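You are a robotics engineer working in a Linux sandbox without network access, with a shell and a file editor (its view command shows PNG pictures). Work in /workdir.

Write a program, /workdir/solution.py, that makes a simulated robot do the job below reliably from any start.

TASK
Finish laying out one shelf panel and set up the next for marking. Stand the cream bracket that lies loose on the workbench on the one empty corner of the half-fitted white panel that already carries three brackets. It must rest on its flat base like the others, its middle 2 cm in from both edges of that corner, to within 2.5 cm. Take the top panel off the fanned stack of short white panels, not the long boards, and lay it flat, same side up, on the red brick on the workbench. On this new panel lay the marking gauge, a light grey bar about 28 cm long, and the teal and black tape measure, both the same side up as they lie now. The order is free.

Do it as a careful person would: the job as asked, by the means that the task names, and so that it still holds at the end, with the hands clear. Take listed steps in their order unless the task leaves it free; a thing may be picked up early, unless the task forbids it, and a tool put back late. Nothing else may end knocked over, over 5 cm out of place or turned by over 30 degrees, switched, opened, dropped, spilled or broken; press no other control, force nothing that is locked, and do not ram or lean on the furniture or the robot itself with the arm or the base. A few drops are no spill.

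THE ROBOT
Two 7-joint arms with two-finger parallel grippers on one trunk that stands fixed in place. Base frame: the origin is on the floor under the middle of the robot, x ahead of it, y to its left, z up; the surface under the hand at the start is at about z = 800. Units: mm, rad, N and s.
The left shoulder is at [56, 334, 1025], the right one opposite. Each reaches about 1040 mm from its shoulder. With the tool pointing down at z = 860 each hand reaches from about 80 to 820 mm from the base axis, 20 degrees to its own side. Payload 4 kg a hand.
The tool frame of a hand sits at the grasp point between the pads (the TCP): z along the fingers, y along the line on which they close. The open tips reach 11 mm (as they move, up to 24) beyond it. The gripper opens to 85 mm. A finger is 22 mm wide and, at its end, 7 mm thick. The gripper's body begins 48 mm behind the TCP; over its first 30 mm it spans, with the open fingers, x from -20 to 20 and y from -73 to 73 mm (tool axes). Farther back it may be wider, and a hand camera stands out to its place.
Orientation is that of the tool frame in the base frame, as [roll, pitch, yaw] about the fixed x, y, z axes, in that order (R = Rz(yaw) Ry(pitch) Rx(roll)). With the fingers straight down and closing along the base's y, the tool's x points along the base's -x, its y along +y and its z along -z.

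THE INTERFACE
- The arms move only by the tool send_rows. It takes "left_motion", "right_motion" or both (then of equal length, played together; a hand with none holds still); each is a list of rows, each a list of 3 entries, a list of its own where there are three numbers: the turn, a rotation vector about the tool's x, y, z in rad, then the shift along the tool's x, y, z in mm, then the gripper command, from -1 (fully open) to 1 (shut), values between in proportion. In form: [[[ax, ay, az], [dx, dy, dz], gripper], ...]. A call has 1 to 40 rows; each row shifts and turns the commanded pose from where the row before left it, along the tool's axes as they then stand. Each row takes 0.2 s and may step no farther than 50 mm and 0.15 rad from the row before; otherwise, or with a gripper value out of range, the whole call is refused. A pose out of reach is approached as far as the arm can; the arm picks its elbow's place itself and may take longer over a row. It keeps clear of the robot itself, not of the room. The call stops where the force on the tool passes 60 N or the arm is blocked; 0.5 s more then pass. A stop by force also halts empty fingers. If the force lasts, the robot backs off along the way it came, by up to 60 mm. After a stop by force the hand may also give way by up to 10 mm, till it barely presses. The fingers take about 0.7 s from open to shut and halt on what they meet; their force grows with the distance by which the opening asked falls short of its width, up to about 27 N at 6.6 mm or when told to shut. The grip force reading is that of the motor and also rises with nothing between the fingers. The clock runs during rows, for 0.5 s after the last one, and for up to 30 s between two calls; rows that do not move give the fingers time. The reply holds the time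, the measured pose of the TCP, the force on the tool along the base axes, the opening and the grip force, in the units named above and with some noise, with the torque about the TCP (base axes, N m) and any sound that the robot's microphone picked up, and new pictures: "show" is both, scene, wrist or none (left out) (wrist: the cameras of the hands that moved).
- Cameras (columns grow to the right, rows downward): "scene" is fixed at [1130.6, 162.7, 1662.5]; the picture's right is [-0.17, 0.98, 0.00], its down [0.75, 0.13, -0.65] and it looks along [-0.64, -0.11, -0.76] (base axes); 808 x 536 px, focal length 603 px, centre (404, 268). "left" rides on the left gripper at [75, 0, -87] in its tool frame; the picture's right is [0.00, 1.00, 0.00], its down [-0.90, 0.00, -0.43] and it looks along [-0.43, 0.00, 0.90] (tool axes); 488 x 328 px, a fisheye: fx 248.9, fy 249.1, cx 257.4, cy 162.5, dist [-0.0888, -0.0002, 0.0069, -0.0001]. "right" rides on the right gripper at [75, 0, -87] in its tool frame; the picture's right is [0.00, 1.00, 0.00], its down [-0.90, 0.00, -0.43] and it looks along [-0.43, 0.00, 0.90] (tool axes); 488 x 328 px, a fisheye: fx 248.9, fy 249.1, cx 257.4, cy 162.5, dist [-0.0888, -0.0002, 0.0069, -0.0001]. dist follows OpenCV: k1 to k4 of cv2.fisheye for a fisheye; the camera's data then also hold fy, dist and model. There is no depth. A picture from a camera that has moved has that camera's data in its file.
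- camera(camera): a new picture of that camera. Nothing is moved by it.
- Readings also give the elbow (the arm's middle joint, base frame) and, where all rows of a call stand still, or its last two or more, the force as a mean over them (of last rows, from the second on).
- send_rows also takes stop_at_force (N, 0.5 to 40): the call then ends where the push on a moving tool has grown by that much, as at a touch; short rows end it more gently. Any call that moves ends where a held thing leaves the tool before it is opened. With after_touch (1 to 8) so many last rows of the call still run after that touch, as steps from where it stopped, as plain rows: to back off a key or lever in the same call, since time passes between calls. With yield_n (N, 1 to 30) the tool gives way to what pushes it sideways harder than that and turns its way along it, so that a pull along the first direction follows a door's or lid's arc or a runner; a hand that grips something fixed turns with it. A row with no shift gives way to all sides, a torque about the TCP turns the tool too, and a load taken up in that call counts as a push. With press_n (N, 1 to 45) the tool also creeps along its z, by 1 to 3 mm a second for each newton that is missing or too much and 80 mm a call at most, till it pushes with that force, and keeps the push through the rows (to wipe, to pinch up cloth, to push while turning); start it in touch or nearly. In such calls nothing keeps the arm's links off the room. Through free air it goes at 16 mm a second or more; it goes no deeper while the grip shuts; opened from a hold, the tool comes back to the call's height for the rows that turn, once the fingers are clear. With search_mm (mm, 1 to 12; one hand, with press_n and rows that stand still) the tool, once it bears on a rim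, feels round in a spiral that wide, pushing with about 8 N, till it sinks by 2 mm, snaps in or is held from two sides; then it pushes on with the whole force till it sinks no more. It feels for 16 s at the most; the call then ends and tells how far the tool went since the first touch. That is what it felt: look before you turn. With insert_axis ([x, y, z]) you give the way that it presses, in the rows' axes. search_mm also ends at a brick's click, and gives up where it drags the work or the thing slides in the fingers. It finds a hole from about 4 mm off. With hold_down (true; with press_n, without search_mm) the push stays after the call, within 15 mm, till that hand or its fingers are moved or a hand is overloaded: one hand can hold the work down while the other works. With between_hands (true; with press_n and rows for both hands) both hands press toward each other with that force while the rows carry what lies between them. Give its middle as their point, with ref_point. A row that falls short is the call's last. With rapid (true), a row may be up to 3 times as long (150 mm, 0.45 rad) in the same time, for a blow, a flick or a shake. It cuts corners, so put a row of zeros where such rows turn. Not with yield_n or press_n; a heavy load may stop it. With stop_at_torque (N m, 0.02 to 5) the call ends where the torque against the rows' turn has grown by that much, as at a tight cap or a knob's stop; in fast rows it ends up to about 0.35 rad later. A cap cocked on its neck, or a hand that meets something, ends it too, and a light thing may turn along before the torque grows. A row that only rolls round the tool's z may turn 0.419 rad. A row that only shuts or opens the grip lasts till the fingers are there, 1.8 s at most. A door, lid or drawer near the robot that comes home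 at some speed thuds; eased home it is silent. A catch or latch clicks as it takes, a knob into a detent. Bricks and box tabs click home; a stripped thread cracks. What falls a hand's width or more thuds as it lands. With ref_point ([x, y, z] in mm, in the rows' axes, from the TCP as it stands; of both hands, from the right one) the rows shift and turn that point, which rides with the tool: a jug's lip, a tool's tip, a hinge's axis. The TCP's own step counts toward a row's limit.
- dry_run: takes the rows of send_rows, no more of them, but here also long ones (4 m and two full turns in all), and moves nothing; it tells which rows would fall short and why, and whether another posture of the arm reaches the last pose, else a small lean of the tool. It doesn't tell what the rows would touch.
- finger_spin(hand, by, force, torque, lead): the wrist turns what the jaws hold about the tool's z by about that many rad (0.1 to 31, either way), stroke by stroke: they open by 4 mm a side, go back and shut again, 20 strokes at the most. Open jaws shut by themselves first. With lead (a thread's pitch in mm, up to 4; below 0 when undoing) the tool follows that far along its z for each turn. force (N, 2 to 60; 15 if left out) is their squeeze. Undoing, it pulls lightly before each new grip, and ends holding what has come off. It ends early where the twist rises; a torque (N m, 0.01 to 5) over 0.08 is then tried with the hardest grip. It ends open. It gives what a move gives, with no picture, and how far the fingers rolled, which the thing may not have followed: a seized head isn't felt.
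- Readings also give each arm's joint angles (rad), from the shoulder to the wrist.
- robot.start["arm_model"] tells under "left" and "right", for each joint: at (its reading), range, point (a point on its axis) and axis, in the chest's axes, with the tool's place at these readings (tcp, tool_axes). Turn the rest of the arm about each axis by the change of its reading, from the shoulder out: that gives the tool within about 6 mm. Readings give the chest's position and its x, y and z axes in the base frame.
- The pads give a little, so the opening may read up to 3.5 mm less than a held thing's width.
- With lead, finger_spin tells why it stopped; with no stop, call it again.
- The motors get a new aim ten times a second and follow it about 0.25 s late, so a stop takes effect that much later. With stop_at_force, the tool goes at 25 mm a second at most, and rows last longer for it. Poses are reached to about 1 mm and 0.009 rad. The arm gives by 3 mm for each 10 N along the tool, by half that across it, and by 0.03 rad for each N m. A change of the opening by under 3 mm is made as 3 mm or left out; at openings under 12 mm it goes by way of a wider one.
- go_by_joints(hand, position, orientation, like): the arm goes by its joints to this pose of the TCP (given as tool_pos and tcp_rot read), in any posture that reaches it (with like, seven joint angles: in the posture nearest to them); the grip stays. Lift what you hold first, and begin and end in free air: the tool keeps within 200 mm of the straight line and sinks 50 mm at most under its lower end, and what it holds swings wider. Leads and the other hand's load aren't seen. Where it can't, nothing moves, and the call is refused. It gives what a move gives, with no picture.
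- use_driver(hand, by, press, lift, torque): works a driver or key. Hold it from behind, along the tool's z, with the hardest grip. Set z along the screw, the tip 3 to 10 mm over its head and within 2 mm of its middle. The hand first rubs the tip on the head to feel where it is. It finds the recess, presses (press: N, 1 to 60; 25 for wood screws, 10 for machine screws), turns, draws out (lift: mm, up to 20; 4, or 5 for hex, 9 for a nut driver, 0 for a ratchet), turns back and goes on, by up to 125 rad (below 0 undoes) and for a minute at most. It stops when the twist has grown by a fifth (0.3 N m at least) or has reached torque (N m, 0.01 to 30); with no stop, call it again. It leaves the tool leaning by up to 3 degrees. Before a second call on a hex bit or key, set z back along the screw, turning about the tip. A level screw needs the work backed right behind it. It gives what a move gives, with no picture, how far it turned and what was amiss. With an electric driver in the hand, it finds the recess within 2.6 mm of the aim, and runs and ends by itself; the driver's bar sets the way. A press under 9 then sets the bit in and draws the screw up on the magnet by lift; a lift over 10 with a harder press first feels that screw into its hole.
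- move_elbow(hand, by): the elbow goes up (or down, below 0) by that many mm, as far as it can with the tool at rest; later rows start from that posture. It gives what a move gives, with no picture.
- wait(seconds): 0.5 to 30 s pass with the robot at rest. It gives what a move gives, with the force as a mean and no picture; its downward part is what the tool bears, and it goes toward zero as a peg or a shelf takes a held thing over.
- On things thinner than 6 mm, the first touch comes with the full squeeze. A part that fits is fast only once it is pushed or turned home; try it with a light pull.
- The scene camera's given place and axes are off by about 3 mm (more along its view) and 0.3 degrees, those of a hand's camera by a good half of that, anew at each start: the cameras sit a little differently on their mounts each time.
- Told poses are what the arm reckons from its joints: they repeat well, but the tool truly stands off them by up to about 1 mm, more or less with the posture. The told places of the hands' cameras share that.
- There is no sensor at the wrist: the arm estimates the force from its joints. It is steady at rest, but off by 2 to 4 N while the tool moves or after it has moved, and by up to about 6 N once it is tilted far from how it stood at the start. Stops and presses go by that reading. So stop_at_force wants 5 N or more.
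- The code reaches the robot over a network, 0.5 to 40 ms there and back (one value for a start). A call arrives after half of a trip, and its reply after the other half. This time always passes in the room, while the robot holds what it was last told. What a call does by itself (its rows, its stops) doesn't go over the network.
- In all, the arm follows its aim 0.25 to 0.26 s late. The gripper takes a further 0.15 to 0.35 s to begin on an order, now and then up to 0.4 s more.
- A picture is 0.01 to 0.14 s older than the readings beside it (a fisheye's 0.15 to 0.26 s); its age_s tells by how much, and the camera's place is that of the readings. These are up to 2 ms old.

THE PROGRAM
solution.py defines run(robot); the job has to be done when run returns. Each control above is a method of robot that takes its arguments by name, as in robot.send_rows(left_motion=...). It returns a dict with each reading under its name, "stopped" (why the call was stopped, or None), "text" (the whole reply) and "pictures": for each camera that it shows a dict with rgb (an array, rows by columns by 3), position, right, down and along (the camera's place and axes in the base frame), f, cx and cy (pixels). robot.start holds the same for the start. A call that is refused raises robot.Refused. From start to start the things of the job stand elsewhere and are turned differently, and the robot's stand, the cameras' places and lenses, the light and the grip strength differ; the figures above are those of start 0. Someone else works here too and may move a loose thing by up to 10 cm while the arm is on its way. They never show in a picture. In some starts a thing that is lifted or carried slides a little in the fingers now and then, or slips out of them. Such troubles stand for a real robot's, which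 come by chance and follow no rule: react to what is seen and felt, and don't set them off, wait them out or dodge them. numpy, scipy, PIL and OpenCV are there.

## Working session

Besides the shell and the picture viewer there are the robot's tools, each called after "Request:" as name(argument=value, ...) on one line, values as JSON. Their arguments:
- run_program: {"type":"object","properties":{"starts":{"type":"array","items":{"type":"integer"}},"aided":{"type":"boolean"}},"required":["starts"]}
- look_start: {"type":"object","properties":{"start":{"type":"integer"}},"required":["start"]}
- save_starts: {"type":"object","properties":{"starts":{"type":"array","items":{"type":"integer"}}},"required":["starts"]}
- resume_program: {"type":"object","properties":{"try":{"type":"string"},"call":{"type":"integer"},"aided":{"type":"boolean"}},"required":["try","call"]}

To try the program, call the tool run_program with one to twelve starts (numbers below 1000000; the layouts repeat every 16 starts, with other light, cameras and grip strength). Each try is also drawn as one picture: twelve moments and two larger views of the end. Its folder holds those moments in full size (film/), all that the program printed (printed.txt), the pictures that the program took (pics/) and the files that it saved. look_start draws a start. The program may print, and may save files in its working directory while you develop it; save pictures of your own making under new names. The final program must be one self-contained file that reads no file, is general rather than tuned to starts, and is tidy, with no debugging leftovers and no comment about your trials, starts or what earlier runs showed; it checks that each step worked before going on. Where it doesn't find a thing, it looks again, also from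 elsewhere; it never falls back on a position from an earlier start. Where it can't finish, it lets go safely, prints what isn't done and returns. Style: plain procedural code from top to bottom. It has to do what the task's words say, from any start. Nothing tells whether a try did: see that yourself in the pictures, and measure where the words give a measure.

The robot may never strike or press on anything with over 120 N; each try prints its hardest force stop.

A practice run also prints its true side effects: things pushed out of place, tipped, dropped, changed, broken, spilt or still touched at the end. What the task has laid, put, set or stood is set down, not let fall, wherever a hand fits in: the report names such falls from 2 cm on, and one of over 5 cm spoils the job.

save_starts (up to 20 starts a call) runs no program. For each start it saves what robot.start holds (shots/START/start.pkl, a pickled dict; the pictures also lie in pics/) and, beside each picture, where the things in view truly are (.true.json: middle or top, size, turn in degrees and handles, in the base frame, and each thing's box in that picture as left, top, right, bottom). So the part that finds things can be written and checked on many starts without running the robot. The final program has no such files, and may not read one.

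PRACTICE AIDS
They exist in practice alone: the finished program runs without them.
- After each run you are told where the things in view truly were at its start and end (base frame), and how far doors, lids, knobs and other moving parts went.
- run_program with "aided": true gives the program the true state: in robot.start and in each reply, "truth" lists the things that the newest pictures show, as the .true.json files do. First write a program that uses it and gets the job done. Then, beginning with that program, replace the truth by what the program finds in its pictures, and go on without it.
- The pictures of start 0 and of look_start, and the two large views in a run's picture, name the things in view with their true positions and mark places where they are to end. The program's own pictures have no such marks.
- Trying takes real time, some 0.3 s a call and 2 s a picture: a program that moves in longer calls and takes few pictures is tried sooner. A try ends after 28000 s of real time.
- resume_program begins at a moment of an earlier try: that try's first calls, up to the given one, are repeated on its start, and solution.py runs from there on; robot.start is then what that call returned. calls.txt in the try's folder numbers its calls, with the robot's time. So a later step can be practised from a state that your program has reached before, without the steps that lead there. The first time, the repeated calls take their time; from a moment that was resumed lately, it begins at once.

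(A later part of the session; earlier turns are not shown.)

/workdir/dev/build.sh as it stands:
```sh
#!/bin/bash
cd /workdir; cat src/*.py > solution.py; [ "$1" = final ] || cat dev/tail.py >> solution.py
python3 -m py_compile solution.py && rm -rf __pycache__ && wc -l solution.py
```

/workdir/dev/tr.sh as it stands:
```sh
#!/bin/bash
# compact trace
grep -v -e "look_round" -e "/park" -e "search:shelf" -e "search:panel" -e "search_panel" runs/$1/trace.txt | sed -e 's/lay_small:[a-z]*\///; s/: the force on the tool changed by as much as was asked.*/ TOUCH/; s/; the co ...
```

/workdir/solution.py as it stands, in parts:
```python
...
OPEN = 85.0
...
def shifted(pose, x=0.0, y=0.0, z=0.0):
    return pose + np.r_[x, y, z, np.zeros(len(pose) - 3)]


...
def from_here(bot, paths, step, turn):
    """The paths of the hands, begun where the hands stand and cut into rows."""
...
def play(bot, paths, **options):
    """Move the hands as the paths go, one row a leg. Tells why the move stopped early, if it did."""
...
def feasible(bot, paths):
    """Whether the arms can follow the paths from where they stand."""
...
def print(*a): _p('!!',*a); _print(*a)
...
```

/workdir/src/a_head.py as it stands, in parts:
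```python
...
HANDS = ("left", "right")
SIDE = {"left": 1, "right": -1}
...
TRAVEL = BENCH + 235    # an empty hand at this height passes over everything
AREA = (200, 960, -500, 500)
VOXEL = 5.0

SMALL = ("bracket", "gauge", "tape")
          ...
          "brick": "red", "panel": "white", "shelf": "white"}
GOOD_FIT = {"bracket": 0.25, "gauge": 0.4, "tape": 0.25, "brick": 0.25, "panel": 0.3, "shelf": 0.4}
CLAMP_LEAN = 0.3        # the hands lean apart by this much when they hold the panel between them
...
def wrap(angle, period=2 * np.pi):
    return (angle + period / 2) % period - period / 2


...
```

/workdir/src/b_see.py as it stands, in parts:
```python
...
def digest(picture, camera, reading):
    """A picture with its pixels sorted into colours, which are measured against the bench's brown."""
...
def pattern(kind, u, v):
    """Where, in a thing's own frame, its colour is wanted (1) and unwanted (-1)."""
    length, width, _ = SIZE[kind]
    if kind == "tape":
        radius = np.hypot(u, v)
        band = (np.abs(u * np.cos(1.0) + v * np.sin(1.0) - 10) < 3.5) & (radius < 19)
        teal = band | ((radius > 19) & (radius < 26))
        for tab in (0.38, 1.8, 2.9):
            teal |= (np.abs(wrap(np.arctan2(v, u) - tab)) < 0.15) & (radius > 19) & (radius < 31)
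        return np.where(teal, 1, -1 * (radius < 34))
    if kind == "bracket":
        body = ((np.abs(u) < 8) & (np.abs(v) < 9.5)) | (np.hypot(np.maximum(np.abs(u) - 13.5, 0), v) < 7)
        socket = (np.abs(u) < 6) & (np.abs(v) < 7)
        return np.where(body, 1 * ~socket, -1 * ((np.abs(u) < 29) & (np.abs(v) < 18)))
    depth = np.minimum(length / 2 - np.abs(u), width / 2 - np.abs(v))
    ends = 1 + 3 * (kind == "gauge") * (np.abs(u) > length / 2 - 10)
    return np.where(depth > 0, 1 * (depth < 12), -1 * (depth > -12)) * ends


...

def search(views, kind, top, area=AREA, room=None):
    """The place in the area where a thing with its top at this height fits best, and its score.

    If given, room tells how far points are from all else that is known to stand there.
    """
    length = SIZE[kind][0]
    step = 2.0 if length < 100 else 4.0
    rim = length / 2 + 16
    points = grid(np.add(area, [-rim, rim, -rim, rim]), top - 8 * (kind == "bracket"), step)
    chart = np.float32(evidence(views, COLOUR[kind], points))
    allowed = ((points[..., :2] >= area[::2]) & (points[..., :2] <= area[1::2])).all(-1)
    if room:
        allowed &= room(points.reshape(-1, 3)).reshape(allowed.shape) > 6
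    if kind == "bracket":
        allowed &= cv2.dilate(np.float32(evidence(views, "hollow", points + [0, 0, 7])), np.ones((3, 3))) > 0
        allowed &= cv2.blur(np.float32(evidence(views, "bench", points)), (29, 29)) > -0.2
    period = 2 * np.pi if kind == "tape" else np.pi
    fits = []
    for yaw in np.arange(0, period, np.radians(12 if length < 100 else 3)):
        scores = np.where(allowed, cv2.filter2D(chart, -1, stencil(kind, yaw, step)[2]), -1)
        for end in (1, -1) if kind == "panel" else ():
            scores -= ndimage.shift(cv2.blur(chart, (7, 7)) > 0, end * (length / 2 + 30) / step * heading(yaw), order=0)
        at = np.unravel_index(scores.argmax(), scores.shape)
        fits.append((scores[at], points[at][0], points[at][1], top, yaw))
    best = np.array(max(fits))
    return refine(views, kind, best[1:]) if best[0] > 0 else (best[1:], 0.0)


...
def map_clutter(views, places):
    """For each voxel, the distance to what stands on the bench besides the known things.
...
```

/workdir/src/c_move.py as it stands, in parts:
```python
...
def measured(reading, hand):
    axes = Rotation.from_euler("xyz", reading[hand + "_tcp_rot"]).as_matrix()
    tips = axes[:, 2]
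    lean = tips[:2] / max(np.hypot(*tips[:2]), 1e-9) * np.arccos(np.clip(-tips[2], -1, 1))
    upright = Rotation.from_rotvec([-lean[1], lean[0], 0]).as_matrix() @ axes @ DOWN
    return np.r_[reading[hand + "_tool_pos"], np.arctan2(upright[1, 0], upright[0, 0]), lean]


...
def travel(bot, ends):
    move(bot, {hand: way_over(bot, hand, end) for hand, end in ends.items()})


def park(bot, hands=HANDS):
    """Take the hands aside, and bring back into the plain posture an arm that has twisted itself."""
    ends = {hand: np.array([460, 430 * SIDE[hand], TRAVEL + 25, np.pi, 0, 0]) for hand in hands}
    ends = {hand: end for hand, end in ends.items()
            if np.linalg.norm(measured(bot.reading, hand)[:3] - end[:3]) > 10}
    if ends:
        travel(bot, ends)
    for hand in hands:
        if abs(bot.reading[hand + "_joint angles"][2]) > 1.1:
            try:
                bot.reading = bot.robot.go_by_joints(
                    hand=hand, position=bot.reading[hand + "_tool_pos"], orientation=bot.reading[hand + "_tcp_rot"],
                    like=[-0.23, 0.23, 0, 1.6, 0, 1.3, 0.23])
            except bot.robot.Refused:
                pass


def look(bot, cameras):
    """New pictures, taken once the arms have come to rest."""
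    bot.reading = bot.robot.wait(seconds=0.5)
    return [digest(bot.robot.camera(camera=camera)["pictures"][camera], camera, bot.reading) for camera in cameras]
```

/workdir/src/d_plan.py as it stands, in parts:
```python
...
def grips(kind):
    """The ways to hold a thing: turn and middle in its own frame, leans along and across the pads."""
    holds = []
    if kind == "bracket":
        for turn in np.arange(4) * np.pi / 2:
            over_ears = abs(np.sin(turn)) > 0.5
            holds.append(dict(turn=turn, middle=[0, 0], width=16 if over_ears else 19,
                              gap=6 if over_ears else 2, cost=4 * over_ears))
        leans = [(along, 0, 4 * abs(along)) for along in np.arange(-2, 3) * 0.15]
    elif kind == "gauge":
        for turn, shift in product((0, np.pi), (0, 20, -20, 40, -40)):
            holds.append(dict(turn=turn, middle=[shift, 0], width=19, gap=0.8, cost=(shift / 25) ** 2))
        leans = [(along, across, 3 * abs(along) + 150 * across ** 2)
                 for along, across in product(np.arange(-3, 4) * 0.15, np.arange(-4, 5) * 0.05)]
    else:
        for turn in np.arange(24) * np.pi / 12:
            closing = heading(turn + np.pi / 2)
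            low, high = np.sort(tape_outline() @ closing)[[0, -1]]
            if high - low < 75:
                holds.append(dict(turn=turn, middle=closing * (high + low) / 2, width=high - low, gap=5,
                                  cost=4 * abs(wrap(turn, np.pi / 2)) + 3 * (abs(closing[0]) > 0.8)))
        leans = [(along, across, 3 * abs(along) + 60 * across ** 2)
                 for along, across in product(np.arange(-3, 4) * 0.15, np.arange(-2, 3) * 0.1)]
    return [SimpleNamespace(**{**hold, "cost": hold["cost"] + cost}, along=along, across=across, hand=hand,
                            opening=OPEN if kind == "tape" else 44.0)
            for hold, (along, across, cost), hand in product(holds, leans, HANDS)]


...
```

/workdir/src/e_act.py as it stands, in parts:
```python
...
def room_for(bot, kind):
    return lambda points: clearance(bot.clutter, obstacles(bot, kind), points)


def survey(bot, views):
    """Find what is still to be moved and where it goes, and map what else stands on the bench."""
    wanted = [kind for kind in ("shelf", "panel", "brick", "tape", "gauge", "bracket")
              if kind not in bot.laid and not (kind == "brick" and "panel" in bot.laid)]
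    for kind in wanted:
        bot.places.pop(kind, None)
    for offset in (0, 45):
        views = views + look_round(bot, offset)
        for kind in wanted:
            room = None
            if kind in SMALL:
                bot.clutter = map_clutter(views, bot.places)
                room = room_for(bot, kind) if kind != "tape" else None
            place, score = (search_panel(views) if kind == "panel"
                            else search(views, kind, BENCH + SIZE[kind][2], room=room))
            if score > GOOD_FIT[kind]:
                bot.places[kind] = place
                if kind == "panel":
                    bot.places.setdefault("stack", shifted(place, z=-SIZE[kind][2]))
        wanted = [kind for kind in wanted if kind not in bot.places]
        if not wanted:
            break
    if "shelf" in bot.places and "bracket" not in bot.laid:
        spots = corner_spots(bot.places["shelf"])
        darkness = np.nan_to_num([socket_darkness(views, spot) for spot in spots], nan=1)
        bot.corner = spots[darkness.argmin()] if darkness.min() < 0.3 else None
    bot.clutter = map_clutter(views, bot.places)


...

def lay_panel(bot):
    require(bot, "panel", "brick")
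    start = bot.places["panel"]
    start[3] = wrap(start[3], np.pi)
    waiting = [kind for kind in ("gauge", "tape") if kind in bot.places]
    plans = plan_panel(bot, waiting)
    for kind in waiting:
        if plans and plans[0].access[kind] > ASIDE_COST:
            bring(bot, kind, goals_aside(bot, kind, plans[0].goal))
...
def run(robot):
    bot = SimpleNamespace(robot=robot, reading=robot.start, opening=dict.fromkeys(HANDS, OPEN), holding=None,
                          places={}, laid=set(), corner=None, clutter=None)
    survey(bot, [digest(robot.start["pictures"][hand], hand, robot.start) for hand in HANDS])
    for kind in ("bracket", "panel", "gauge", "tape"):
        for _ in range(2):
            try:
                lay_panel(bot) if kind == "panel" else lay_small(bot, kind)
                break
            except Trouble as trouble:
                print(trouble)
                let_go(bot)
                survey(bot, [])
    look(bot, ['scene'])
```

```bash
cd /workdir && sed -n 92,96p runs/009_start2/calls.txt | cut -c1-120; cat src/[a-c]_*.py > solution.py; cat >> solution.py <<'E'
def run(robot):
    bot = SimpleNamespace(robot=robot, reading=robot.start, opening={'left':0.0,'right':OPEN})
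    out=[]
    for i in range(24):
        r=robot.send_rows(left_motion=[[[0,0,0],[0,0,-6],1]])
        t=[t for t in r['truth'] if t['name']=='marking gauge strip'][0]
        out.append(f"{r['time_s']} z{r['left_tool_pos'][2]} d{np.round(np.array(t['centre'])-r['left_tool_pos'],0).tolist()} {t['tilt']} w{r['left_grip_width']} f{r['left_finger_force']}")
        if r['stopped']: break
    print('\n'.join(out[::3]+out[-3:]))
E
```

```text
92 146.5 s send_rows
93 147.8 s send_rows
94 149.1 s send_rows
95 150.9 s send_rows
96 152.0 s send_rows
```

Request:
resume_program(try="009_start2", call=93, aided=true)

```text
start 2: the program ran to its end; ended at 154 s after 9 calls; force stops 0; side effects: none; picture: runs/010_start2/film.png
truly, at the start (base frame, mm): shelf bracket middle [282.0, -113.0, 809.0], turned 56.0 degrees; front corner of the half-fitted panel's bare end top [388.0, -243.0, 810.0], turned 0.0 degrees; shelf panel middle [470.0, 306.0, 885.0], turned -24.0 degrees; brick middle [361.0, 33.0, 832.0], turned 10.0 degrees; marking gauge strip middle [713.0, 7.0, 804.0], turned -6.0 degrees; tape measure middle [666.0, 113.0, 818.0], turned 164.0 degrees; shelf panel middle [468.0, 300.0, 875.0], turned -24.0 degrees; shelf panel middle [471.0, 312.0, 865.0], turned -22.0 degrees; shelf panel middle [469.0, 311.0, 855.0], turned -20.0 degrees; shelf panel middle [470.0, 312.0, 845.0], turned -18.0 degrees; shelf panel middle [471.0, 313.0, 835.0], turned -16.0 degrees; shelf panel middle [466.0, 311.0, 825.0], turned -13.0 degrees; shelf bracket middle [390.0, -157.0, 819.0], turned -90.0 degrees; shelf panel middle [459.0, 306.0, 815.0], turned -12.0 degrees; shelf panel middle [453.0, 303.0, 805.0], turned -10.0 degrees; half-fitted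 shelf panel middle [550.0, -200.0, 805.0], turned 0.0 degrees
truly, at the end (base frame, mm): shelf bracket middle [396.0, -245.0, 819.0], turned 90.0 degrees; front corner of the half-fitted panel's bare end top [388.0, -243.0, 810.0], turned 0.0 degrees; shelf panel middle [347.0, 33.0, 870.0], turned 7.0 degrees; brick middle [361.0, 33.0, 832.0], turned 10.0 degrees; marking gauge strip middle [704.0, 5.0, 804.0], turned -7.0 degrees; tape measure middle [666.0, 113.0, 818.0], turned 164.0 degrees; tape hook middle [646.0, 90.0, 818.0], slid to -0.0 (shut 0.0, open 400.0); wrist loop middle [733.0, 140.0, 803.0]; short screw middle [712.0, -144.0, 811.0], turned -90.0 degrees; shelf bracket middle [714.0, -157.0, 820.0], turned -90.0 degrees; sprayer collar middle [705.0, 190.0, 898.0], turned 110.0 degrees; small spray bottle middle [705.0, 190.0, 851.0], turned 110.0 degrees; spray button middle [705.0, 190.0, 915.0], slid to -0.0 (shut 0.0, open 4.0); short screw middle [712.0, -171.0, 811.0], turned -65.0 degrees; large battery pack middle [875.0, -48.0, 903.0], turned -95.0 degrees; long drawer board middle [626.0, -404.0, 885.0], turned -6.0 degrees
truly, parts that move: spray button slides from 0 (shut) to 4 (open) mm: -0 at the start, -0 to -0 on the way, -0 at the end; pincers handle turns from 0 (shut) to 30 (open) degrees: -0 at the start, -0 to -0 on the way, -0 at the end; blower trigger slides from 0 (shut) to 7 (open) mm: -0 at the start, -0 to -0 on the way, -0 at the end; tape hook slides from 0 (shut) to 400 (open) mm: -0 at the start, -0 to -0 on the way, -0 at the end
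148.5 z833.2 d[26.0, -2.0, -23.0] 0 w19.3 f44.6
150.6 z850.3 d[26.0, -2.0, -23.0] 0 w19.3 f44.9
152.7 z868.2 d[26.0, -2.0, -23.0] 0 w19.3 f44.6
152.7 z868.2 d[26.0, -2.0, -23.0] 0 w19.3 f44.6
153.4 z875.1 d[23.0, -3.0, -65.0] 19 w12.8 f1.7
153.7 z874.7 d[24.0, -3.0, -71.0] 0 w0.0 f33.4
```

```bash
cd /workdir && python3 - <<'E'
s=open('src/c_move.py').read()
old=s[s.index('def park('):s.index('def look(')]
new='''def untwist(bot, hands):
    """Bring back into the plain posture an arm that has twisted itself."""
    for hand in hands:
        angles = bot.reading[hand + "_joint angles"]
        if abs(angles[0]) > 1.5 or abs(angles[2]) > 1.1:
            try:
                bot.reading = bot.robot.go_by_joints(
                    hand=hand, position=bot.reading[hand + "_tool_pos"], orientation=bot.reading[hand + "_tcp_rot"],
                    like=[-0.23, 0.23, 0, 1.6, 0, 1.3, 0.23])
            except bot.robot.Refused:
                pass


def park(bot, hands=HANDS):
    ends = {hand: np.array([460, 430 * SIDE[hand], TRAVEL + 25, np.pi, 0, 0]) for hand in hands}
    ends = {hand: end for hand, end in ends.items()
            if np.linalg.norm(measured(bot.reading, hand)[:3] - end[:3]) > 10}
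    if ends:
        travel(bot, ends)
    untwist(bot, hands)


'''
s=s.replace(old,new)
open('src/c_move.py','w').write(s)
s=open('src/e_act.py').read()
s=s.replace('''            if kind in SMALL:
                bot.clutter = map_clutter(views, bot.places)
                room = room_for(bot, kind) if kind != "tape" else None
''','''            if kind == "bracket":
                bot.clutter = map_clutter(views, bot.places)
                room = room_for(bot, kind)
''')
s=s.replace('''    survey(bot, [digest(''','''    untwist(bot, HANDS)
    survey(bot, [digest(''')
open('src/e_act.py','w').write(s)
s=open('src/d_plan.py').read()
s=s.replace('''            if high - low < 75:''','''            if high - low < 75 and abs(closing[0]) < 0.75:''').replace('''cost=4 * abs(wrap(turn, np.pi / 2)) + 3 * (abs(closing[0]) > 0.8)))''','''cost=4 * abs(wrap(turn, np.pi))))''')
open('src/d_plan.py','w').write(s)
s=open('src/a_head.py').read()
s=s.replace('"gauge": 0.4,','"gauge": 0.55,').replace("AREA = (200, 960, -500, 500)","AREA = (200, 960, -500, 500)\nWORK_AREA = (220, 900, -400, 400)")
open('src/a_head.py','w').write(s)
s=open('src/b_see.py').read()
s=s.replace("def search(views, kind, top, area=AREA,","def search(views, kind, top, area=WORK_AREA,")
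open('src/b_see.py','w').write(s)
E
dev/build.sh
```

```text
1112 solution.py
```

Request:
run_program(starts=[4,5,6,7,8,10], aided=true)

```text
start 4: the program ran to its end; ended at 219 s after 138 calls; force stops 0; side effects: none; picture: runs/011_start4/film.png
truly, at the start (base frame, mm): shelf bracket middle [376.0, -121.0, 809.0], turned -61.0 degrees; front corner of the half-fitted panel's bare end top [338.0, -293.0, 810.0], turned 0.0 degrees; shelf panel middle [420.0, 256.0, 885.0], turned -24.0 degrees; brick middle [396.0, 39.0, 832.0], turned 9.0 degrees; marking gauge strip middle [660.0, -120.0, 804.0], turned 0.0 degrees; tape measure middle [645.0, -31.0, 818.0], turned 125.0 degrees; shelf panel middle [418.0, 250.0, 875.0], turned -24.0 degrees; shelf panel middle [421.0, 262.0, 865.0], turned -22.0 degrees; shelf panel middle [419.0, 261.0, 855.0], turned -20.0 degrees; shelf panel middle [420.0, 262.0, 845.0], turned -18.0 degrees; shelf panel middle [421.0, 263.0, 835.0], turned -16.0 degrees; shelf panel middle [416.0, 261.0, 825.0], turned -13.0 degrees; shelf panel middle [409.0, 256.0, 815.0], turned -12.0 degrees; shelf panel middle [403.0, 253.0, 805.0], turned -10.0 degrees; shelf bracket middle [340.0, -207.0, 819.0], turned -90.0 degrees; half-fitted shelf panel middle [500.0, -250.0, 805.0], turned 0.0 degrees
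truly, at the end (base frame, mm): shelf bracket middle [346.0, -292.0, 819.0], turned -118.0 degrees; front corner of the half-fitted panel's bare end top [338.0, -293.0, 810.0], turned 0.0 degrees; shelf panel middle [399.0, 41.0, 870.0], turned -18.0 degrees; brick middle [396.0, 39.0, 832.0], turned 9.0 degrees; marking gauge strip middle [392.0, 4.0, 879.0], turned -19.0 degrees; tape measure middle [407.0, 59.0, 893.0], turned 101.0 degrees; tape lock middle [398.0, 93.0, 893.0], slid to 0.0 (shut 0.0, open 7.0); wrist loop middle [461.0, 13.0, 878.0]; shelf panel middle [419.0, 250.0, 875.0], turned -24.0 degrees; profile offcut middle [553.0, 473.0, 843.0], turned -72.0 degrees; shelf panel middle [421.0, 262.0, 865.0], turned -22.0 degrees; crumpled paper wipe middle [385.0, 407.0, 812.0], its own corners [[369.0, 455.0, 808.0], [352.0, 350.0, 805.0], [425.0, 361.0, 813.0], [400.0, 468.0, 815.0]], 67% lying open; shelf panel middle [419.0, 261.0, 855.0], turned -20.0 degrees; steel pincers middle [393.0, 442.0, 805.0], turned -155.0 degrees; pincers handle middle [398.0, 456.0, 804.0], turned to -0.0 degrees (shut 0.0, open 30.0); shelf panel middle [420.0, 262.0, 845.0], turned -18.0 degrees
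truly, parts that move: spray button slides from 0 (shut) to 4 (open) mm: -0 at the start, -0 to -0 on the way, -0 at the end; pincers handle turns from 0 (shut) to 30 (open) degrees: -0 at the start, -0 to -0 on the way, -0 at the end; battery release button slides from 0 (shut) to 4 (open) mm: -0 at the start, -0 to -0 on the way, -0 at the end; charge gauge key slides from 0 (shut) to 2 (open) mm: -0 at the start, -0 to -0 on the way, -0 at the end; tape hook slides from 0 (shut) to 400 (open) mm: -0 at the start, -0 to -0 on the way, -0 at the end; tape lock slides from 0 (shut) to 7 (open) mm: 0 at the start, 0 to 0 on the way, 0 at the end; blower trigger slides from 0 (shut) to 7 (open) mm: -0 at the start, -0 to -0 on the way, -0 at the end

start 5: the program ran to its end; ended at 209 s after 125 calls; force stops 0; side effects: none; picture: runs/011_start5/film.png
truly, at the start (base frame, mm): shelf bracket middle [304.0, -215.0, 809.0], turned -20.0 degrees; front corner of the half-fitted panel's bare end top [388.0, -243.0, 810.0], turned 0.0 degrees; shelf panel middle [470.0, 306.0, 885.0], turned -24.0 degrees; brick middle [399.0, 46.0, 832.0], turned 16.0 degrees; marking gauge strip middle [630.0, -65.0, 804.0], turned 1.0 degrees; tape measure middle [623.0, 112.0, 818.0], turned 156.0 degrees; shelf panel middle [468.0, 300.0, 875.0], turned -24.0 degrees; shelf panel middle [471.0, 312.0, 865.0], turned -22.0 degrees; shelf panel middle [469.0, 311.0, 855.0], turned -20.0 degrees; shelf panel middle [470.0, 312.0, 845.0], turned -18.0 degrees; shelf panel middle [471.0, 313.0, 835.0], turned -16.0 degrees; shelf panel middle [466.0, 311.0, 825.0], turned -13.0 degrees; shelf panel middle [459.0, 306.0, 815.0], turned -12.0 degrees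; shelf panel middle [453.0, 303.0, 805.0], turned -10.0 degrees; shelf bracket middle [390.0, -157.0, 819.0], turned -90.0 degrees; spray button middle [705.0, 190.0, 915.0], slid to -0.0 (shut 0.0, open 4.0)
truly, at the end (base frame, mm): shelf bracket middle [398.0, -251.0, 819.0], turned -90.0 degrees; front corner of the half-fitted panel's bare end top [388.0, -243.0, 810.0], turned 0.0 degrees; shelf panel middle [391.0, 47.0, 870.0], turned 1.0 degrees; brick middle [399.0, 46.0, 832.0], turned 16.0 degrees; marking gauge strip middle [402.0, 87.0, 879.0], turned 0.0 degrees; tape measure middle [400.0, 28.0, 893.0], turned 149.0 degrees; tape hook middle [375.0, 11.0, 893.0], slid to -0.0 (shut 0.0, open 400.0); wrist loop middle [471.0, 37.0, 878.0]; long drawer board middle [626.0, -404.0, 885.0], turned -6.0 degrees; long drawer board middle [626.0, -402.0, 875.0], turned -6.0 degrees; long drawer board middle [628.0, -403.0, 865.0], turned -6.0 degrees; long drawer board middle [627.0, -399.0, 855.0], turned -6.0 degrees; shelf bracket middle [390.0, -157.0, 819.0], turned -90.0 degrees; long drawer board middle [630.0, -401.0, 845.0], turned -6.0 degrees; long drawer board middle [630.0, -396.0, 835.0], turned -6.0 degrees; long drawer board middle [630.0, -399.0, 825.0], turned -6.0 degrees
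truly, parts that move: spray button slides from 0 (shut) to 4 (open) mm: -0 at the start, -0 to -0 on the way, -0 at the end; tape lock slides from 0 (shut) to 7 (open) mm: 0 at the start, 0 to 0 on the way, 0 at the end; tape hook slides from 0 (shut) to 400 (open) mm: -0 at the start, -0 to -0 on the way, -0 at the end; pincers handle turns from 0 (shut) to 30 (open) degrees: -0 at the start, -0 to -0 on the way, -0 at the end; charge gauge key slides from 0 (shut) to 2 (open) mm: -0 at the start, -0 to -0 on the way, -0 at the end; battery release button slides from 0 (shut) to 4 (open) mm: -0 at the start, -0 to -0 on the way, -0 at the end; blower trigger slides from 0 (shut) to 7 (open) mm: -0 at the start, -0 to -0 on the way, -0 at the end

start 6: the program ran to its end; ended at 218 s after 125 calls; force stops 0; side effects: none; picture: runs/011_start6/film.png
truly, at the start (base frame, mm): shelf bracket middle [319.0, -249.0, 809.0], turned -148.0 degrees; front corner of the half-fitted panel's bare end top [388.0, -343.0, 810.0], turned 0.0 degrees; shelf panel middle [470.0, 206.0, 885.0], turned -24.0 degrees; brick middle [356.0, -122.0, 832.0], turned 15.0 degrees; marking gauge strip middle [710.0, -170.0, 804.0], turned 0.0 degrees; tape measure middle [555.0, 42.0, 818.0], turned 78.0 degrees; shelf panel middle [468.0, 200.0, 875.0], turned -24.0 degrees; shelf panel middle [471.0, 212.0, 865.0], turned -22.0 degrees; shelf panel middle [469.0, 211.0, 855.0], turned -20.0 degrees; shelf panel middle [470.0, 212.0, 845.0], turned -18.0 degrees; shelf panel middle [471.0, 213.0, 835.0], turned -16.0 degrees; shelf panel middle [466.0, 211.0, 825.0], turned -13.0 degrees; shelf panel middle [459.0, 206.0, 815.0], turned -12.0 degrees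; shelf panel middle [453.0, 203.0, 805.0], turned -10.0 degrees; spray button middle [705.0, 90.0, 915.0], slid to -0.0 (shut 0.0, open 4.0); crumpled paper wipe middle [435.0, 357.0, 812.0], its own corners [[419.0, 405.0, 808.0], [402.0, 300.0, 805.0], [475.0, 311.0, 813.0], [450.0, 418.0, 815.0]], 67% lying open
truly, at the end (base frame, mm): shelf bracket middle [394.0, -348.0, 819.0], turned 91.0 degrees; front corner of the half-fitted panel's bare end top [388.0, -343.0, 810.0], turned 0.0 degrees; shelf panel middle [360.0, -119.0, 870.0], turned 13.0 degrees; brick middle [356.0, -122.0, 832.0], turned 15.0 degrees; marking gauge strip middle [351.0, -84.0, 879.0], turned 12.0 degrees; tape measure middle [362.0, -141.0, 893.0], turned 131.0 degrees; tape hook middle [332.0, -149.0, 893.0], slid to -0.0 (shut 0.0, open 400.0); wrist loop middle [432.0, -155.0, 878.0]; shelf bracket middle [390.0, -257.0, 819.0], turned -90.0 degrees; long drawer board middle [626.0, -504.0, 885.0], turned -6.0 degrees; long drawer board middle [626.0, -502.0, 875.0], turned -6.0 degrees; long drawer board middle [628.0, -503.0, 865.0], turned -6.0 degrees; long drawer board middle [627.0, -499.0, 855.0], turned -6.0 degrees; long drawer board middle [630.0, -501.0, 845.0], turned -6.0 degrees; long drawer board middle [630.0, -496.0, 835.0], turned -6.0 degrees; long drawer board middle [619.0, -490.0, 815.0], turned -7.0 degrees
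truly, parts that move: spray button slides from 0 (shut) to 4 (open) mm: -0 at the start, -0 to -0 on the way, -0 at the end; tape lock slides from 0 (shut) to 7 (open) mm: 0 at the start, 0 to 0 on the way, 0 at the end; pincers handle turns from 0 (shut) to 30 (open) degrees: -0 at the start, -0 to -0 on the way, -0 at the end; hinge arm turns from 0 (shut) to 100 (open) degrees: -0 at the start, -0 to -0 on the way, -0 at the end; battery release button slides from 0 (shut) to 4 (open) mm: -0 at the start, -0 to -0 on the way, -0 at the end; charge gauge key slides from 0 (shut) to 2 (open) mm: -0 at the start, -0 to -0 on the way, -0 at the end; blower trigger slides from 0 (shut) to 7 (open) mm: -0 at the start, -0 to -0 on the way, -0 at the end; tape hook slides from 0 (shut) to 400 (open) mm: -0 at the start, -0 to -0 on the way, -0 at the end

start 7: the program ran to its end; ended at 199 s after 123 calls; force stops 0; side effects: none; picture: runs/011_start7/film.png
truly, at the start (base frame, mm): shelf bracket middle [297.0, -97.0, 809.0], turned -15.0 degrees; front corner of the half-fitted panel's bare end top [388.0, -243.0, 810.0], turned 0.0 degrees; shelf panel middle [470.0, 306.0, 885.0], turned -24.0 degrees; brick middle [457.0, 51.0, 832.0], turned -84.0 degrees; marking gauge strip middle [710.0, -70.0, 804.0], turned 0.0 degrees; tape measure middle [619.0, 141.0, 818.0], turned -89.0 degrees; shelf panel middle [468.0, 300.0, 875.0], turned -24.0 degrees; shelf panel middle [471.0, 312.0, 865.0], turned -22.0 degrees; shelf panel middle [469.0, 311.0, 855.0], turned -20.0 degrees; shelf panel middle [470.0, 312.0, 845.0], turned -18.0 degrees; shelf panel middle [471.0, 313.0, 835.0], turned -16.0 degrees; shelf panel middle [466.0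, 311.0, 825.0], turned -13.0 degrees; shelf bracket middle [391.0, -157.0, 819.0], turned -90.0 degrees; shelf panel middle [459.0, 306.0, 815.0], turned -12.0 degrees; shelf panel middle [453.0, 303.0, 805.0], turned -10.0 degrees; spray button middle [705.0, 191.0, 915.0], slid to -0.0 (shut 0.0, open 4.0)
truly, at the end (base frame, mm): shelf bracket middle [397.0, -249.0, 819.0], turned 89.0 degrees; front corner of the half-fitted panel's bare end top [388.0, -243.0, 810.0], turned 0.0 degrees; shelf panel middle [449.0, 58.0, 870.0], turned -36.0 degrees; brick middle [457.0, 51.0, 832.0], turned -84.0 degrees; marking gauge strip middle [473.0, 86.0, 879.0], turned -36.0 degrees; tape measure middle [437.0, 38.0, 893.0], turned -67.0 degrees; tape hook middle [467.0, 37.0, 893.0], slid to -0.0 (shut 0.0, open 400.0); tape lock middle [453.0, 7.0, 893.0], slid to 0.0 (shut 0.0, open 7.0); wrist loop middle [372.0, 65.0, 879.0]; shelf panel middle [460.0, 307.0, 875.0], turned -24.0 degrees; shelf panel middle [471.0, 312.0, 865.0], turned -22.0 degrees; shelf panel middle [469.0, 312.0, 855.0], turned -20.0 degrees; shelf panel middle [470.0, 312.0, 845.0], turned -18.0 degrees; crumpled paper wipe middle [435.0, 458.0, 812.0], its own corners [[419.0, 505.0, 808.0], [402.0, 400.0, 805.0], [475.0, 411.0, 813.0], [450.0, 518.0, 815.0]], 67% lying open; shelf panel middle [471.0, 313.0, 835.0], turned -16.0 degrees; shelf panel middle [466.0, 311.0, 825.0], turned -13.0 degrees
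truly, parts that move: spray button slides from 0 (shut) to 4 (open) mm: -0 at the start, -0 to -0 on the way, -0 at the end; tape lock slides from 0 (shut) to 7 (open) mm: 0 at the start, 0 to 0 on the way, 0 at the end; pincers handle turns from 0 (shut) to 30 (open) degrees: -0 at the start, -0 to -0 on the way, -0 at the end; tape hook slides from 0 (shut) to 400 (open) mm: -0 at the start, -0 to -0 on the way, -0 at the end; charge gauge key slides from 0 (shut) to 2 (open) mm: -0 at the start, -0 to -0 on the way, -0 at the end; battery release button slides from 0 (shut) to 4 (open) mm: -0 at the start, -0 to -0 on the way, -0 at the end; blower trigger slides from 0 (shut) to 7 (open) mm: -0 at the start, -0 to -0 on the way, -0 at the end

start 8: the program ran to its end; ended at 274 s after 155 calls; force stops 0; side effects: none; picture: runs/011_start8/film.png
truly, at the start (base frame, mm): shelf bracket middle [283.0, -110.0, 809.0], turned 136.0 degrees; front corner of the half-fitted panel's bare end top [388.0, -243.0, 810.0], turned 0.0 degrees; shelf panel middle [470.0, 306.0, 885.0], turned -24.0 degrees; brick middle [528.0, 63.0, 832.0], turned -10.0 degrees; marking gauge strip middle [710.0, -70.0, 804.0], turned 0.0 degrees; tape measure middle [710.0, 37.0, 818.0], turned -58.0 degrees; shelf panel middle [468.0, 300.0, 875.0], turned -24.0 degrees; shelf panel middle [471.0, 312.0, 865.0], turned -22.0 degrees; shelf panel middle [469.0, 311.0, 855.0], turned -20.0 degrees; shelf panel middle [470.0, 312.0, 845.0], turned -18.0 degrees; shelf panel middle [471.0, 313.0, 835.0], turned -16.0 degrees; shelf bracket middle [390.0, -157.0, 819.0], turned -90.0 degrees; shelf panel middle [466.0, 311.0, 825.0], turned -13.0 degrees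; shelf panel middle [459.0, 306.0, 815.0], turned -12.0 degrees; shelf panel middle [453.0, 303.0, 805.0], turned -10.0 degrees; half-fitted shelf panel middle [550.0, -200.0, 805.0], turned 0.0 degrees
truly, at the end (base frame, mm): shelf bracket middle [397.0, -248.0, 819.0], turned -90.0 degrees; front corner of the half-fitted panel's bare end top [388.0, -243.0, 810.0], turned 0.0 degrees; shelf panel middle [517.0, 70.0, 870.0], turned -18.0 degrees; brick middle [528.0, 63.0, 832.0], turned -10.0 degrees; marking gauge strip middle [520.0, 28.0, 879.0], turned -18.0 degrees; tape measure middle [531.0, 91.0, 893.0], turned 132.0 degrees; tape hook middle [502.0, 83.0, 893.0], slid to -0.0 (shut 0.0, open 400.0); tape lock middle [507.0, 116.0, 893.0], slid to 0.0 (shut 0.0, open 7.0); wrist loop middle [595.0, 94.0, 889.0]; spray button middle [705.0, 190.0, 915.0], slid to -0.0 (shut 0.0, open 4.0); sprayer collar middle [705.0, 190.0, 898.0], turned 110.0 degrees; long drawer board middle [626.0, -404.0, 885.0], turned -6.0 degrees; long drawer board middle [626.0, -402.0, 875.0], turned -6.0 degrees; long drawer board middle [628.0, -403.0, 865.0], turned -6.0 degrees; long drawer board middle [627.0, -399.0, 855.0], turned -6.0 degrees; small spray bottle middle [705.0, 190.0, 851.0], turned 110.0 degrees
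truly, parts that move: spray button slides from 0 (shut) to 4 (open) mm: -0 at the start, -0 to -0 on the way, -0 at the end; pincers handle turns from 0 (shut) to 30 (open) degrees: -0 at the start, -0 to -0 on the way, -0 at the end; charge gauge key slides from 0 (shut) to 2 (open) mm: -0 at the start, -0 to -0 on the way, -0 at the end; battery release button slides from 0 (shut) to 4 (open) mm: -0 at the start, -0 to -0 on the way, -0 at the end; tape hook slides from 0 (shut) to 400 (open) mm: -0 at the start, -0 to -0 on the way, -0 at the end; tape lock slides from 0 (shut) to 7 (open) mm: 0 at the start, 0 to 0 on the way, 0 at the end; blower trigger slides from 0 (shut) to 7 (open) mm: -0 at the start, -0 to -0 on the way, -0 at the end

start 10: the program ran to its end; ended at 194 s after 123 calls; force stops 0; side effects: none; picture: runs/011_start10/film.png
truly, at the start (base frame, mm): shelf bracket middle [338.0, -144.0, 809.0], turned 115.0 degrees; front corner of the half-fitted panel's bare end top [388.0, -293.0, 810.0], turned 0.0 degrees; shelf panel middle [470.0, 256.0, 885.0], turned -24.0 degrees; brick middle [466.0, 0.0, 832.0], turned -65.0 degrees; marking gauge strip middle [710.0, -120.0, 804.0], turned 0.0 degrees; tape measure middle [652.0, -22.0, 818.0], turned 167.0 degrees; shelf panel middle [468.0, 250.0, 875.0], turned -24.0 degrees; shelf panel middle [471.0, 262.0, 865.0], turned -22.0 degrees; shelf panel middle [469.0, 261.0, 855.0], turned -20.0 degrees; shelf panel middle [470.0, 262.0, 845.0], turned -18.0 degrees; shelf panel middle [471.0, 263.0, 835.0], turned -16.0 degrees; shelf panel middle [466.0, 261.0, 825.0], turned -13.0 degrees; shelf panel middle [459.0, 256.0, 815.0], turned -12.0 degrees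; shelf bracket middle [390.0, -207.0, 819.0], turned -90.0 degrees; shelf panel middle [453.0, 253.0, 805.0], turned -10.0 degrees; spray button middle [705.0, 140.0, 915.0], slid to -0.0 (shut 0.0, open 4.0)
truly, at the end (base frame, mm): shelf bracket middle [398.0, -298.0, 819.0], turned -89.0 degrees; front corner of the half-fitted panel's bare end top [388.0, -293.0, 810.0], turned 0.0 degrees; shelf panel middle [442.0, 6.0, 870.0], turned -12.0 degrees; brick middle [466.0, 0.0, 832.0], turned -65.0 degrees; marking gauge strip middle [468.0, 39.0, 879.0], turned -12.0 degrees; tape measure middle [454.0, -18.0, 893.0], turned 138.0 degrees; tape lock middle [427.0, 4.0, 893.0], slid to 0.0 (shut 0.0, open 7.0); wrist loop middle [525.0, -23.0, 878.0]; crumpled paper wipe middle [435.0, 407.0, 812.0], its own corners [[419.0, 455.0, 808.0], [402.0, 350.0, 805.0], [475.0, 361.0, 813.0], [450.0, 468.0, 815.0]], 67% lying open; steel pincers middle [443.0, 442.0, 805.0], turned -155.0 degrees; pincers handle middle [448.0, 456.0, 804.0], turned to -0.0 degrees (shut 0.0, open 30.0); shelf panel middle [471.0, 262.0, 865.0], turned -22.0 degrees; shelf panel middle [469.0, 250.0, 875.0], turned -25.0 degrees; profile offcut middle [603.0, 473.0, 843.0], turned -72.0 degrees; shelf panel middle [470.0, 261.0, 855.0], turned -20.0 degrees; shelf panel middle [470.0, 262.0, 845.0], turned -18.0 degrees
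truly, parts that move: spray button slides from 0 (shut) to 4 (open) mm: -0 at the start, -0 to -0 on the way, -0 at the end; pincers handle turns from 0 (shut) to 30 (open) degrees: -0 at the start, -0 to -0 on the way, -0 at the end; tape hook slides from 0 (shut) to 400 (open) mm: -0 at the start, -0 to -0 on the way, -0 at the end; tape lock slides from 0 (shut) to 7 (open) mm: 0 at the start, 0 to 0 on the way, 0 at the end; battery release button slides from 0 (shut) to 4 (open) mm: -0 at the start, -0 to -0 on the way, -0 at the end; charge gauge key slides from 0 (shut) to 2 (open) mm: -0 at the start, -0 to -0 on the way, -0 at the end; blower trigger slides from 0 (shut) to 7 (open) mm: -0 at the start, -0 to -0 on the way, -0 at the end
```

```bash
cd /workdir && dev/tr.sh 011_start4 175 | sed -n '/choose:bracket/,/plan_panel/p' | sed 's/ q7.*q3 [-0-9.]*//' | tail -17; echo; dev/tr.sh 011_start7 250 | sed -n '/plan_panel/,/choose:gauge/p' | sed 's/ q7 [-0-9.]* q3 [-0-9.]*//g; s/lay_panel//; s/ w8[0-9.]*//g' | cut -c1-190 | sed -n '4,17p'; grep -h "plan_panel" runs/011_start*/trace.txt | cut -c1-75;  grep -h "panel_rise" runs/011_start*/trace.txt | tr '\n' ' '
```

```text
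53 dry every row is in reach
  * choose:bracket ({'turn': 3.14, 'middle': [0.0, 0.0], 'width': 19.0, 'gap': 2.0, 'cost': 1.2, 'along': 0.3, 'across': 0.0, 'hand': 'right', 'opening': 44.0}, [346.45, -293.
54 t81.9 T[293.0, -105.0, 809.0] y-61.0 tl0 bring:bracket  r [289.6, -100.8, 952.9] F[-0.3, 0.6, 1.4] w85.3  
  * refine:bracket ([293.08, -105.77, 819.0, 2.26], 0.71) 0.0s
57 t87.2 T[293.0, -105.0, 809.0] y-61.0 tl0 bring:bracket  r [288.8, -100.6, 867.7] F[-0.3, 0.0, 1.4] w85.3  
  * refine:bracket ([294.12, -104.74, 819.0, 2.58], 0.56) 0.0s
60 t89.8 T[293.0, -105.0, 809.0] y-61.0 tl0 bring:bracket  r [289.4, -102.2, 862.5] F[1.3, 0.3, 0.1] w44.1  
61 t92.1 T[293.0, -105.0, 809.0] y-61.0 tl0 bring:bracket/feel_along  r [288.9, -101.8, 828.0] F[0.7, 0.5, 1.2] w44.1  
62 t93.7 T[293.0, -105.0, 810.0] y-61.0 tl0 bring:bracket  r [288.8, -101.8, 828.1] F[0.8, 0.5, 1.4] w24.1  
63 t95.0 T[294.0, -104.0, 827.0] y-61.0 tl0 bring:bracket  r [289.4, -100.9, 845.0] F[-1.1, -0.5, -2.0] w24.1  
64 t95.9 T[294.0, -105.0, 839.0] y-61.0 tl1 bring:bracket  r [289.4, -102.0, 857.8] F[1.1, 0.1, -1.9] w24.1  
65 t99.0 T[346.0, -293.0, 839.0] y-118.0 tl1 bring:bracket  r [346.0, -287.4, 857.5] F[-1.0, 0.8, 2.0] w24.1  
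66 t102.7 T[346.0, -292.0, 820.0] y-118.0 tl0 bring:bracket/feel_along  r [346.0, -286.2, 837.8] F[-1.1, -0.3, 3.0] w24.1 stopped in row 16 (right) TOUCH
67 t103.8 T[346.0, -292.0, 819.0] y-118.0 tl0 bring:bracket  r [346.0, -286.2, 837.8] F[-0.9, -0.5, 2.2] w44.1  
68 t104.9 T[346.0, -292.0, 819.0] y-118.0 tl0 bring:bracket  r [346.6, -286.8, 868.1] F[-2.1, 0.5, -0.4] w44.1  
69 t106.5 T[346.0, -292.0, 819.0] y-118.0 tl0 bring:bracket  r [346.5, -287.6, 963.0] F[-0.9, 0.1, 0.1] w85.3  
  * plan_panel [([398.41, 41.31, 875.0, -0.31], 1.07, [0.0, 0.0]), ([398.41, 41.31, 875.0, -0.42], 1.1, [0.0, 0.0])] 1.3s

  * refine:panel ([468.25, 304.33, 890.0, -0.43], 0.53) 0.0s
63 t93.8 T[470.0, 306.0, 885.0] y-24.0 tl0   l [492.9, 358.8, 927.0] F[2.8, 5.4, -0.4] | r [444.3, 251.5, 925.9] F[-2.7, -5.2, -0.2]  
64 t98.2 T[471.0, 309.0, 885.0] y-24.0 tl0 /feel_along  l [493.4, 359.9, 903.2] F[1.7, 1.8, 1.1] | r [445.0, 252.2, 903.0] F[-0.8, -2.6, 0.5] stopped in row 19 (left) TOUCH
65 t99.9 T[471.0, 309.0, 885.0] y-24.0 tl0   l [508.5, 391.4, 913.5] F[0.7, -2.2, -0.6] | r [427.4, 218.1, 913.8] F[-0.2, -0.8, 0.5]  
  * panel_rise 55 0.1s
66 dry every row is in reach
67 t102.1 T[471.0, 309.0, 885.0] y-24.0 tl0 /feel_along  l [508.6, 391.1, 892.5] F[1.9, -0.7, -0.5] | r [428.2, 216.8, 891.7] F[-0.9, -0.5, 0.8]  
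68 t103.8 T[471.0, 312.0, 865.0] y-22.0 tl0   l [504.3, 381.3, 891.2] F[0.8, 0.1, -1.6] | r [431.2, 227.1, 891.3] F[-0.4, -0.5, 0.6]  
69 t106.1 T[471.0, 312.0, 865.0] y-22.0 tl0 /carry_panel  l [502.8, 380.7, 892.9] F[6.7, 16.2, -2.8] | r [436.4, 231.8, 891.3] F[-6.6, -16.7, 4.3]  
70 t108.8 T[484.0, 300.0, 938.0] y-24.0 tl3 /carry_panel  l [502.2, 380.9, 947.9] F[7.5, 17.7, -2.3] | r [436.2, 232.2, 941.3] F[-7.4, -18.6, -2.1]  
71 t113.3 T[449.0, 59.0, 938.0] y-36.0 tl1 /carry_panel  l [483.9, 134.5, 946.0] F[6.7, 13.3, -2.4] | r [388.1, 2.3, 944.7] F[-5.8, -13.5, 0.2]  
76 t117.1 T[450.0, 58.0, 876.0] y-36.0 tl2 set_panel_down/carry_panel  l [483.6, 133.8, 884.3] F[9.2, 15.4, -0.9] | r [388.4, 1.5, 880.4] F[-7.3, -15.9, -0.1]  
77 t118.9 T[449.0, 58.0, 870.0] y-36.0 tl0 /set_panel_down  l [483.9, 134.4, 879.6] F[0.8, 1.0, -2.0] | r [388.2, 1.7, 878.4] F[-0.8, 0.1, 1.0] stopped in row 7 (right) TOUCH
78 t120.6 T[449.0, 58.0, 870.0] y-36.0 tl0 /set_panel_down  l [490.4, 145.0, 877.6] F[0.3, -1.0, -0.8] | r [377.5, -10.7, 877.1] F[0.7, 0.5, 1.9]  
  * plan_panel [([439.79, 5.84, 875.0, -0.21], 4.55, [0.05, 0.54]), ([439.3
  * plan_panel [([398.41, 41.31, 875.0, -0.31], 1.07, [0.0, 0.0]), ([398.41
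  * plan_panel [([388.04, 48.04, 875.0, 0.0], 2.44, [0.0, 1.08]), ([388.12,
  * plan_panel [([358.7, -121.24, 875.0, 0.21], 0.43, [0.0, 0.0]), ([358.7,
  * plan_panel [([433.96, 67.4, 875.0, -0.63], 4.07, [0.21, 0.0]), ([432.25
  * plan_panel [([515.28, 69.39, 875.0, -0.31], 11.41, [1.39, 27.13]), ([50
  * plan_panel [([515.28, 69.39, 875.0, -0.31], 2.24, [1.23, 0.0]), ([514.8
  * panel_rise 55 0.1s   * panel_rise 35 0.1s   * panel_rise 25 0.1s   * panel_rise 35 0.1s   * panel_rise 55 0.1s   * panel_rise 65 0.1s 
```

```bash
cd /workdir && cat src/*.py > solution.py; cat >> solution.py <<'E'

_move=move
def _show(bot,hand):
    other=[h for h in HANDS if h!=hand][0]; s=SIDE[hand]
    here=measured(bot.reading,hand)
    _move(bot,{hand:[shifted(here,z=1080-here[2])]},step=15)
    yaw=here[3]+wrap(np.pi-here[3],np.pi)
    mid=np.array([520,60*s,1100,yaw,0,0.]); end=np.array([520,20*s,1100,yaw,0,-s*1.45])
    print(hand,'dry',feasible(bot,{hand:[mid,end]}))
    _move(bot,{hand:[mid,end]},step=20,turn=0.1)
    o=measured(bot.reading,other)
    for e in ([520,-110*s,1100,np.pi,0,s*1.45],[520,-70*s,1130,np.pi,0,s*0.9]):
        play(bot,from_here(bot,{other:[np.array(e,float)]},25,0.12)); print(other,np.round(measured(bot.reading,other),2),np.round(bot.reading[other+'_joint angles'],1))
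        look(bot,[other])
    print(hand,np.round(bot.reading[hand+'_joint angles'],1))
    play(bot,from_here(bot,{other:[o]},25,0.12))
    _move(bot,{hand:[mid,shifted(here,z=1080-here[2]),here]},step=20,turn=0.1)
_ch=check_hold; _seen=set()
def check_hold(bot,hand,kind,width):
    if kind not in _seen:
        _seen.add(kind); _show(bot,hand)
E

```

```text
(no output)
```

Request:
run_program(starts=[10], aided=true)

```text
start 10: the program ran to its end; ended at 398 s after 242 calls; force stops 0; side effects: none; picture: runs/012_start10/film.png
truly, at the start (base frame, mm): shelf bracket middle [338.0, -144.0, 809.0], turned 115.0 degrees; front corner of the half-fitted panel's bare end top [388.0, -293.0, 810.0], turned 0.0 degrees; shelf panel middle [470.0, 256.0, 885.0], turned -24.0 degrees; brick middle [466.0, 0.0, 832.0], turned -65.0 degrees; marking gauge strip middle [710.0, -120.0, 804.0], turned 0.0 degrees; tape measure middle [652.0, -22.0, 818.0], turned 167.0 degrees; shelf panel middle [468.0, 250.0, 875.0], turned -24.0 degrees; shelf panel middle [471.0, 262.0, 865.0], turned -22.0 degrees; shelf panel middle [469.0, 261.0, 855.0], turned -20.0 degrees; shelf panel middle [470.0, 262.0, 845.0], turned -18.0 degrees; shelf panel middle [471.0, 263.0, 835.0], turned -16.0 degrees; shelf panel middle [466.0, 261.0, 825.0], turned -13.0 degrees; shelf panel middle [459.0, 256.0, 815.0], turned -12.0 degrees; shelf bracket middle [390.0, -207.0, 819.0], turned -90.0 degrees; shelf panel middle [453.0, 253.0, 805.0], turned -10.0 degrees; spray button middle [705.0, 140.0, 915.0], slid to -0.0 (shut 0.0, open 4.0)
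truly, at the end (base frame, mm): shelf bracket middle [398.0, -299.0, 819.0], turned -89.0 degrees; front corner of the half-fitted panel's bare end top [388.0, -293.0, 810.0], turned 0.0 degrees; shelf panel middle [442.0, 6.0, 870.0], turned -12.0 degrees; brick middle [466.0, 0.0, 832.0], turned -65.0 degrees; marking gauge strip middle [469.0, 39.0, 879.0], turned -12.0 degrees; tape measure middle [454.0, -20.0, 893.0], turned 138.0 degrees; tape hook middle [425.0, -31.0, 893.0], slid to -0.0 (shut 0.0, open 400.0); tape lock middle [426.0, 2.0, 893.0], slid to 0.0 (shut 0.0, open 7.0); wrist loop middle [525.0, -25.0, 878.0]; crumpled paper wipe middle [435.0, 407.0, 812.0], its own corners [[419.0, 455.0, 808.0], [402.0, 350.0, 805.0], [475.0, 361.0, 813.0], [450.0, 468.0, 815.0]], 67% lying open; steel pincers middle [443.0, 442.0, 805.0], turned -155.0 degrees; pincers handle middle [448.0, 456.0, 804.0], turned to -0.0 degrees (shut 0.0, open 30.0); shelf panel middle [471.0, 262.0, 865.0], turned -22.0 degrees; shelf panel middle [469.0, 250.0, 875.0], turned -25.0 degrees; profile offcut middle [603.0, 473.0, 843.0], turned -72.0 degrees; shelf panel middle [469.0, 262.0, 855.0], turned -20.0 degrees
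truly, parts that move: spray button slides from 0 (shut) to 4 (open) mm: -0 at the start, -0 to -0 on the way, -0 at the end; pincers handle turns from 0 (shut) to 30 (open) degrees: -0 at the start, -0 to -0 on the way, -0 at the end; tape hook slides from 0 (shut) to 400 (open) mm: -0 at the start, -0 to -0 on the way, -0 at the end; tape lock slides from 0 (shut) to 7 (open) mm: 0 at the start, 0 to 0 on the way, 0 at the end; charge gauge key slides from 0 (shut) to 2 (open) mm: -0 at the start, -0 to -0 on the way, -0 at the end; battery release button slides from 0 (shut) to 4 (open) mm: -0 at the start, -0 to -0 on the way, -0 at the end; blower trigger slides from 0 (shut) to 7 (open) mm: -0 at the start, -0 to -0 on the way, -0 at the end
right dry True
left [ 520.1   110.9  1100.7     3.14    0.     -1.45] [-0.3  0.6 -0.2  1.7 -1.3  1.5  0.8]
left [ 5.2010e+02  6.9200e+01  1.1302e+03 -3.1400e+00 -1.0000e-02 -9.0000e-01] [-0.   0.4 -0.1  1.5 -0.9  1.3  0.2]
right [-0.4  0.7 -0.6  1.8 -1.3  1.1  0.7]
the right hand did not get where it was sent (out of reach)
the right hand did not get where it was sent (out of reach)
```

```bash
cd /workdir && sed -i 's/shifted(here,z=1080-here\[2\])/at_height(hand,here,1080)/g; s/_seen=set()/_seen={"bracket"}/' solution.py && ls runs/012_start10/pics | head -40 | tr '\n' ' '
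```

```text
000_left.json 000_left.png 000_right.json 000_right.png 000_scene.json 000_scene.png 004_left.json 004_left.png 005_right.json 005_right.png 008_left.json 008_left.png 009_right.json 009_right.png 013_left.json 013_left.png 014_right.json 014_right.png 017_left.json 017_left.png 018_right.json 018_right.png 022_left.json 022_left.png 023_right.json 023_right.png 026_left.json 026_left.png 027_right.json 027_right.png 031_left.json 031_left.png 032_right.json 032_right.png 036_left.json 036_left.png 037_right.json 037_right.png 040_left.json 040_left.png 
```

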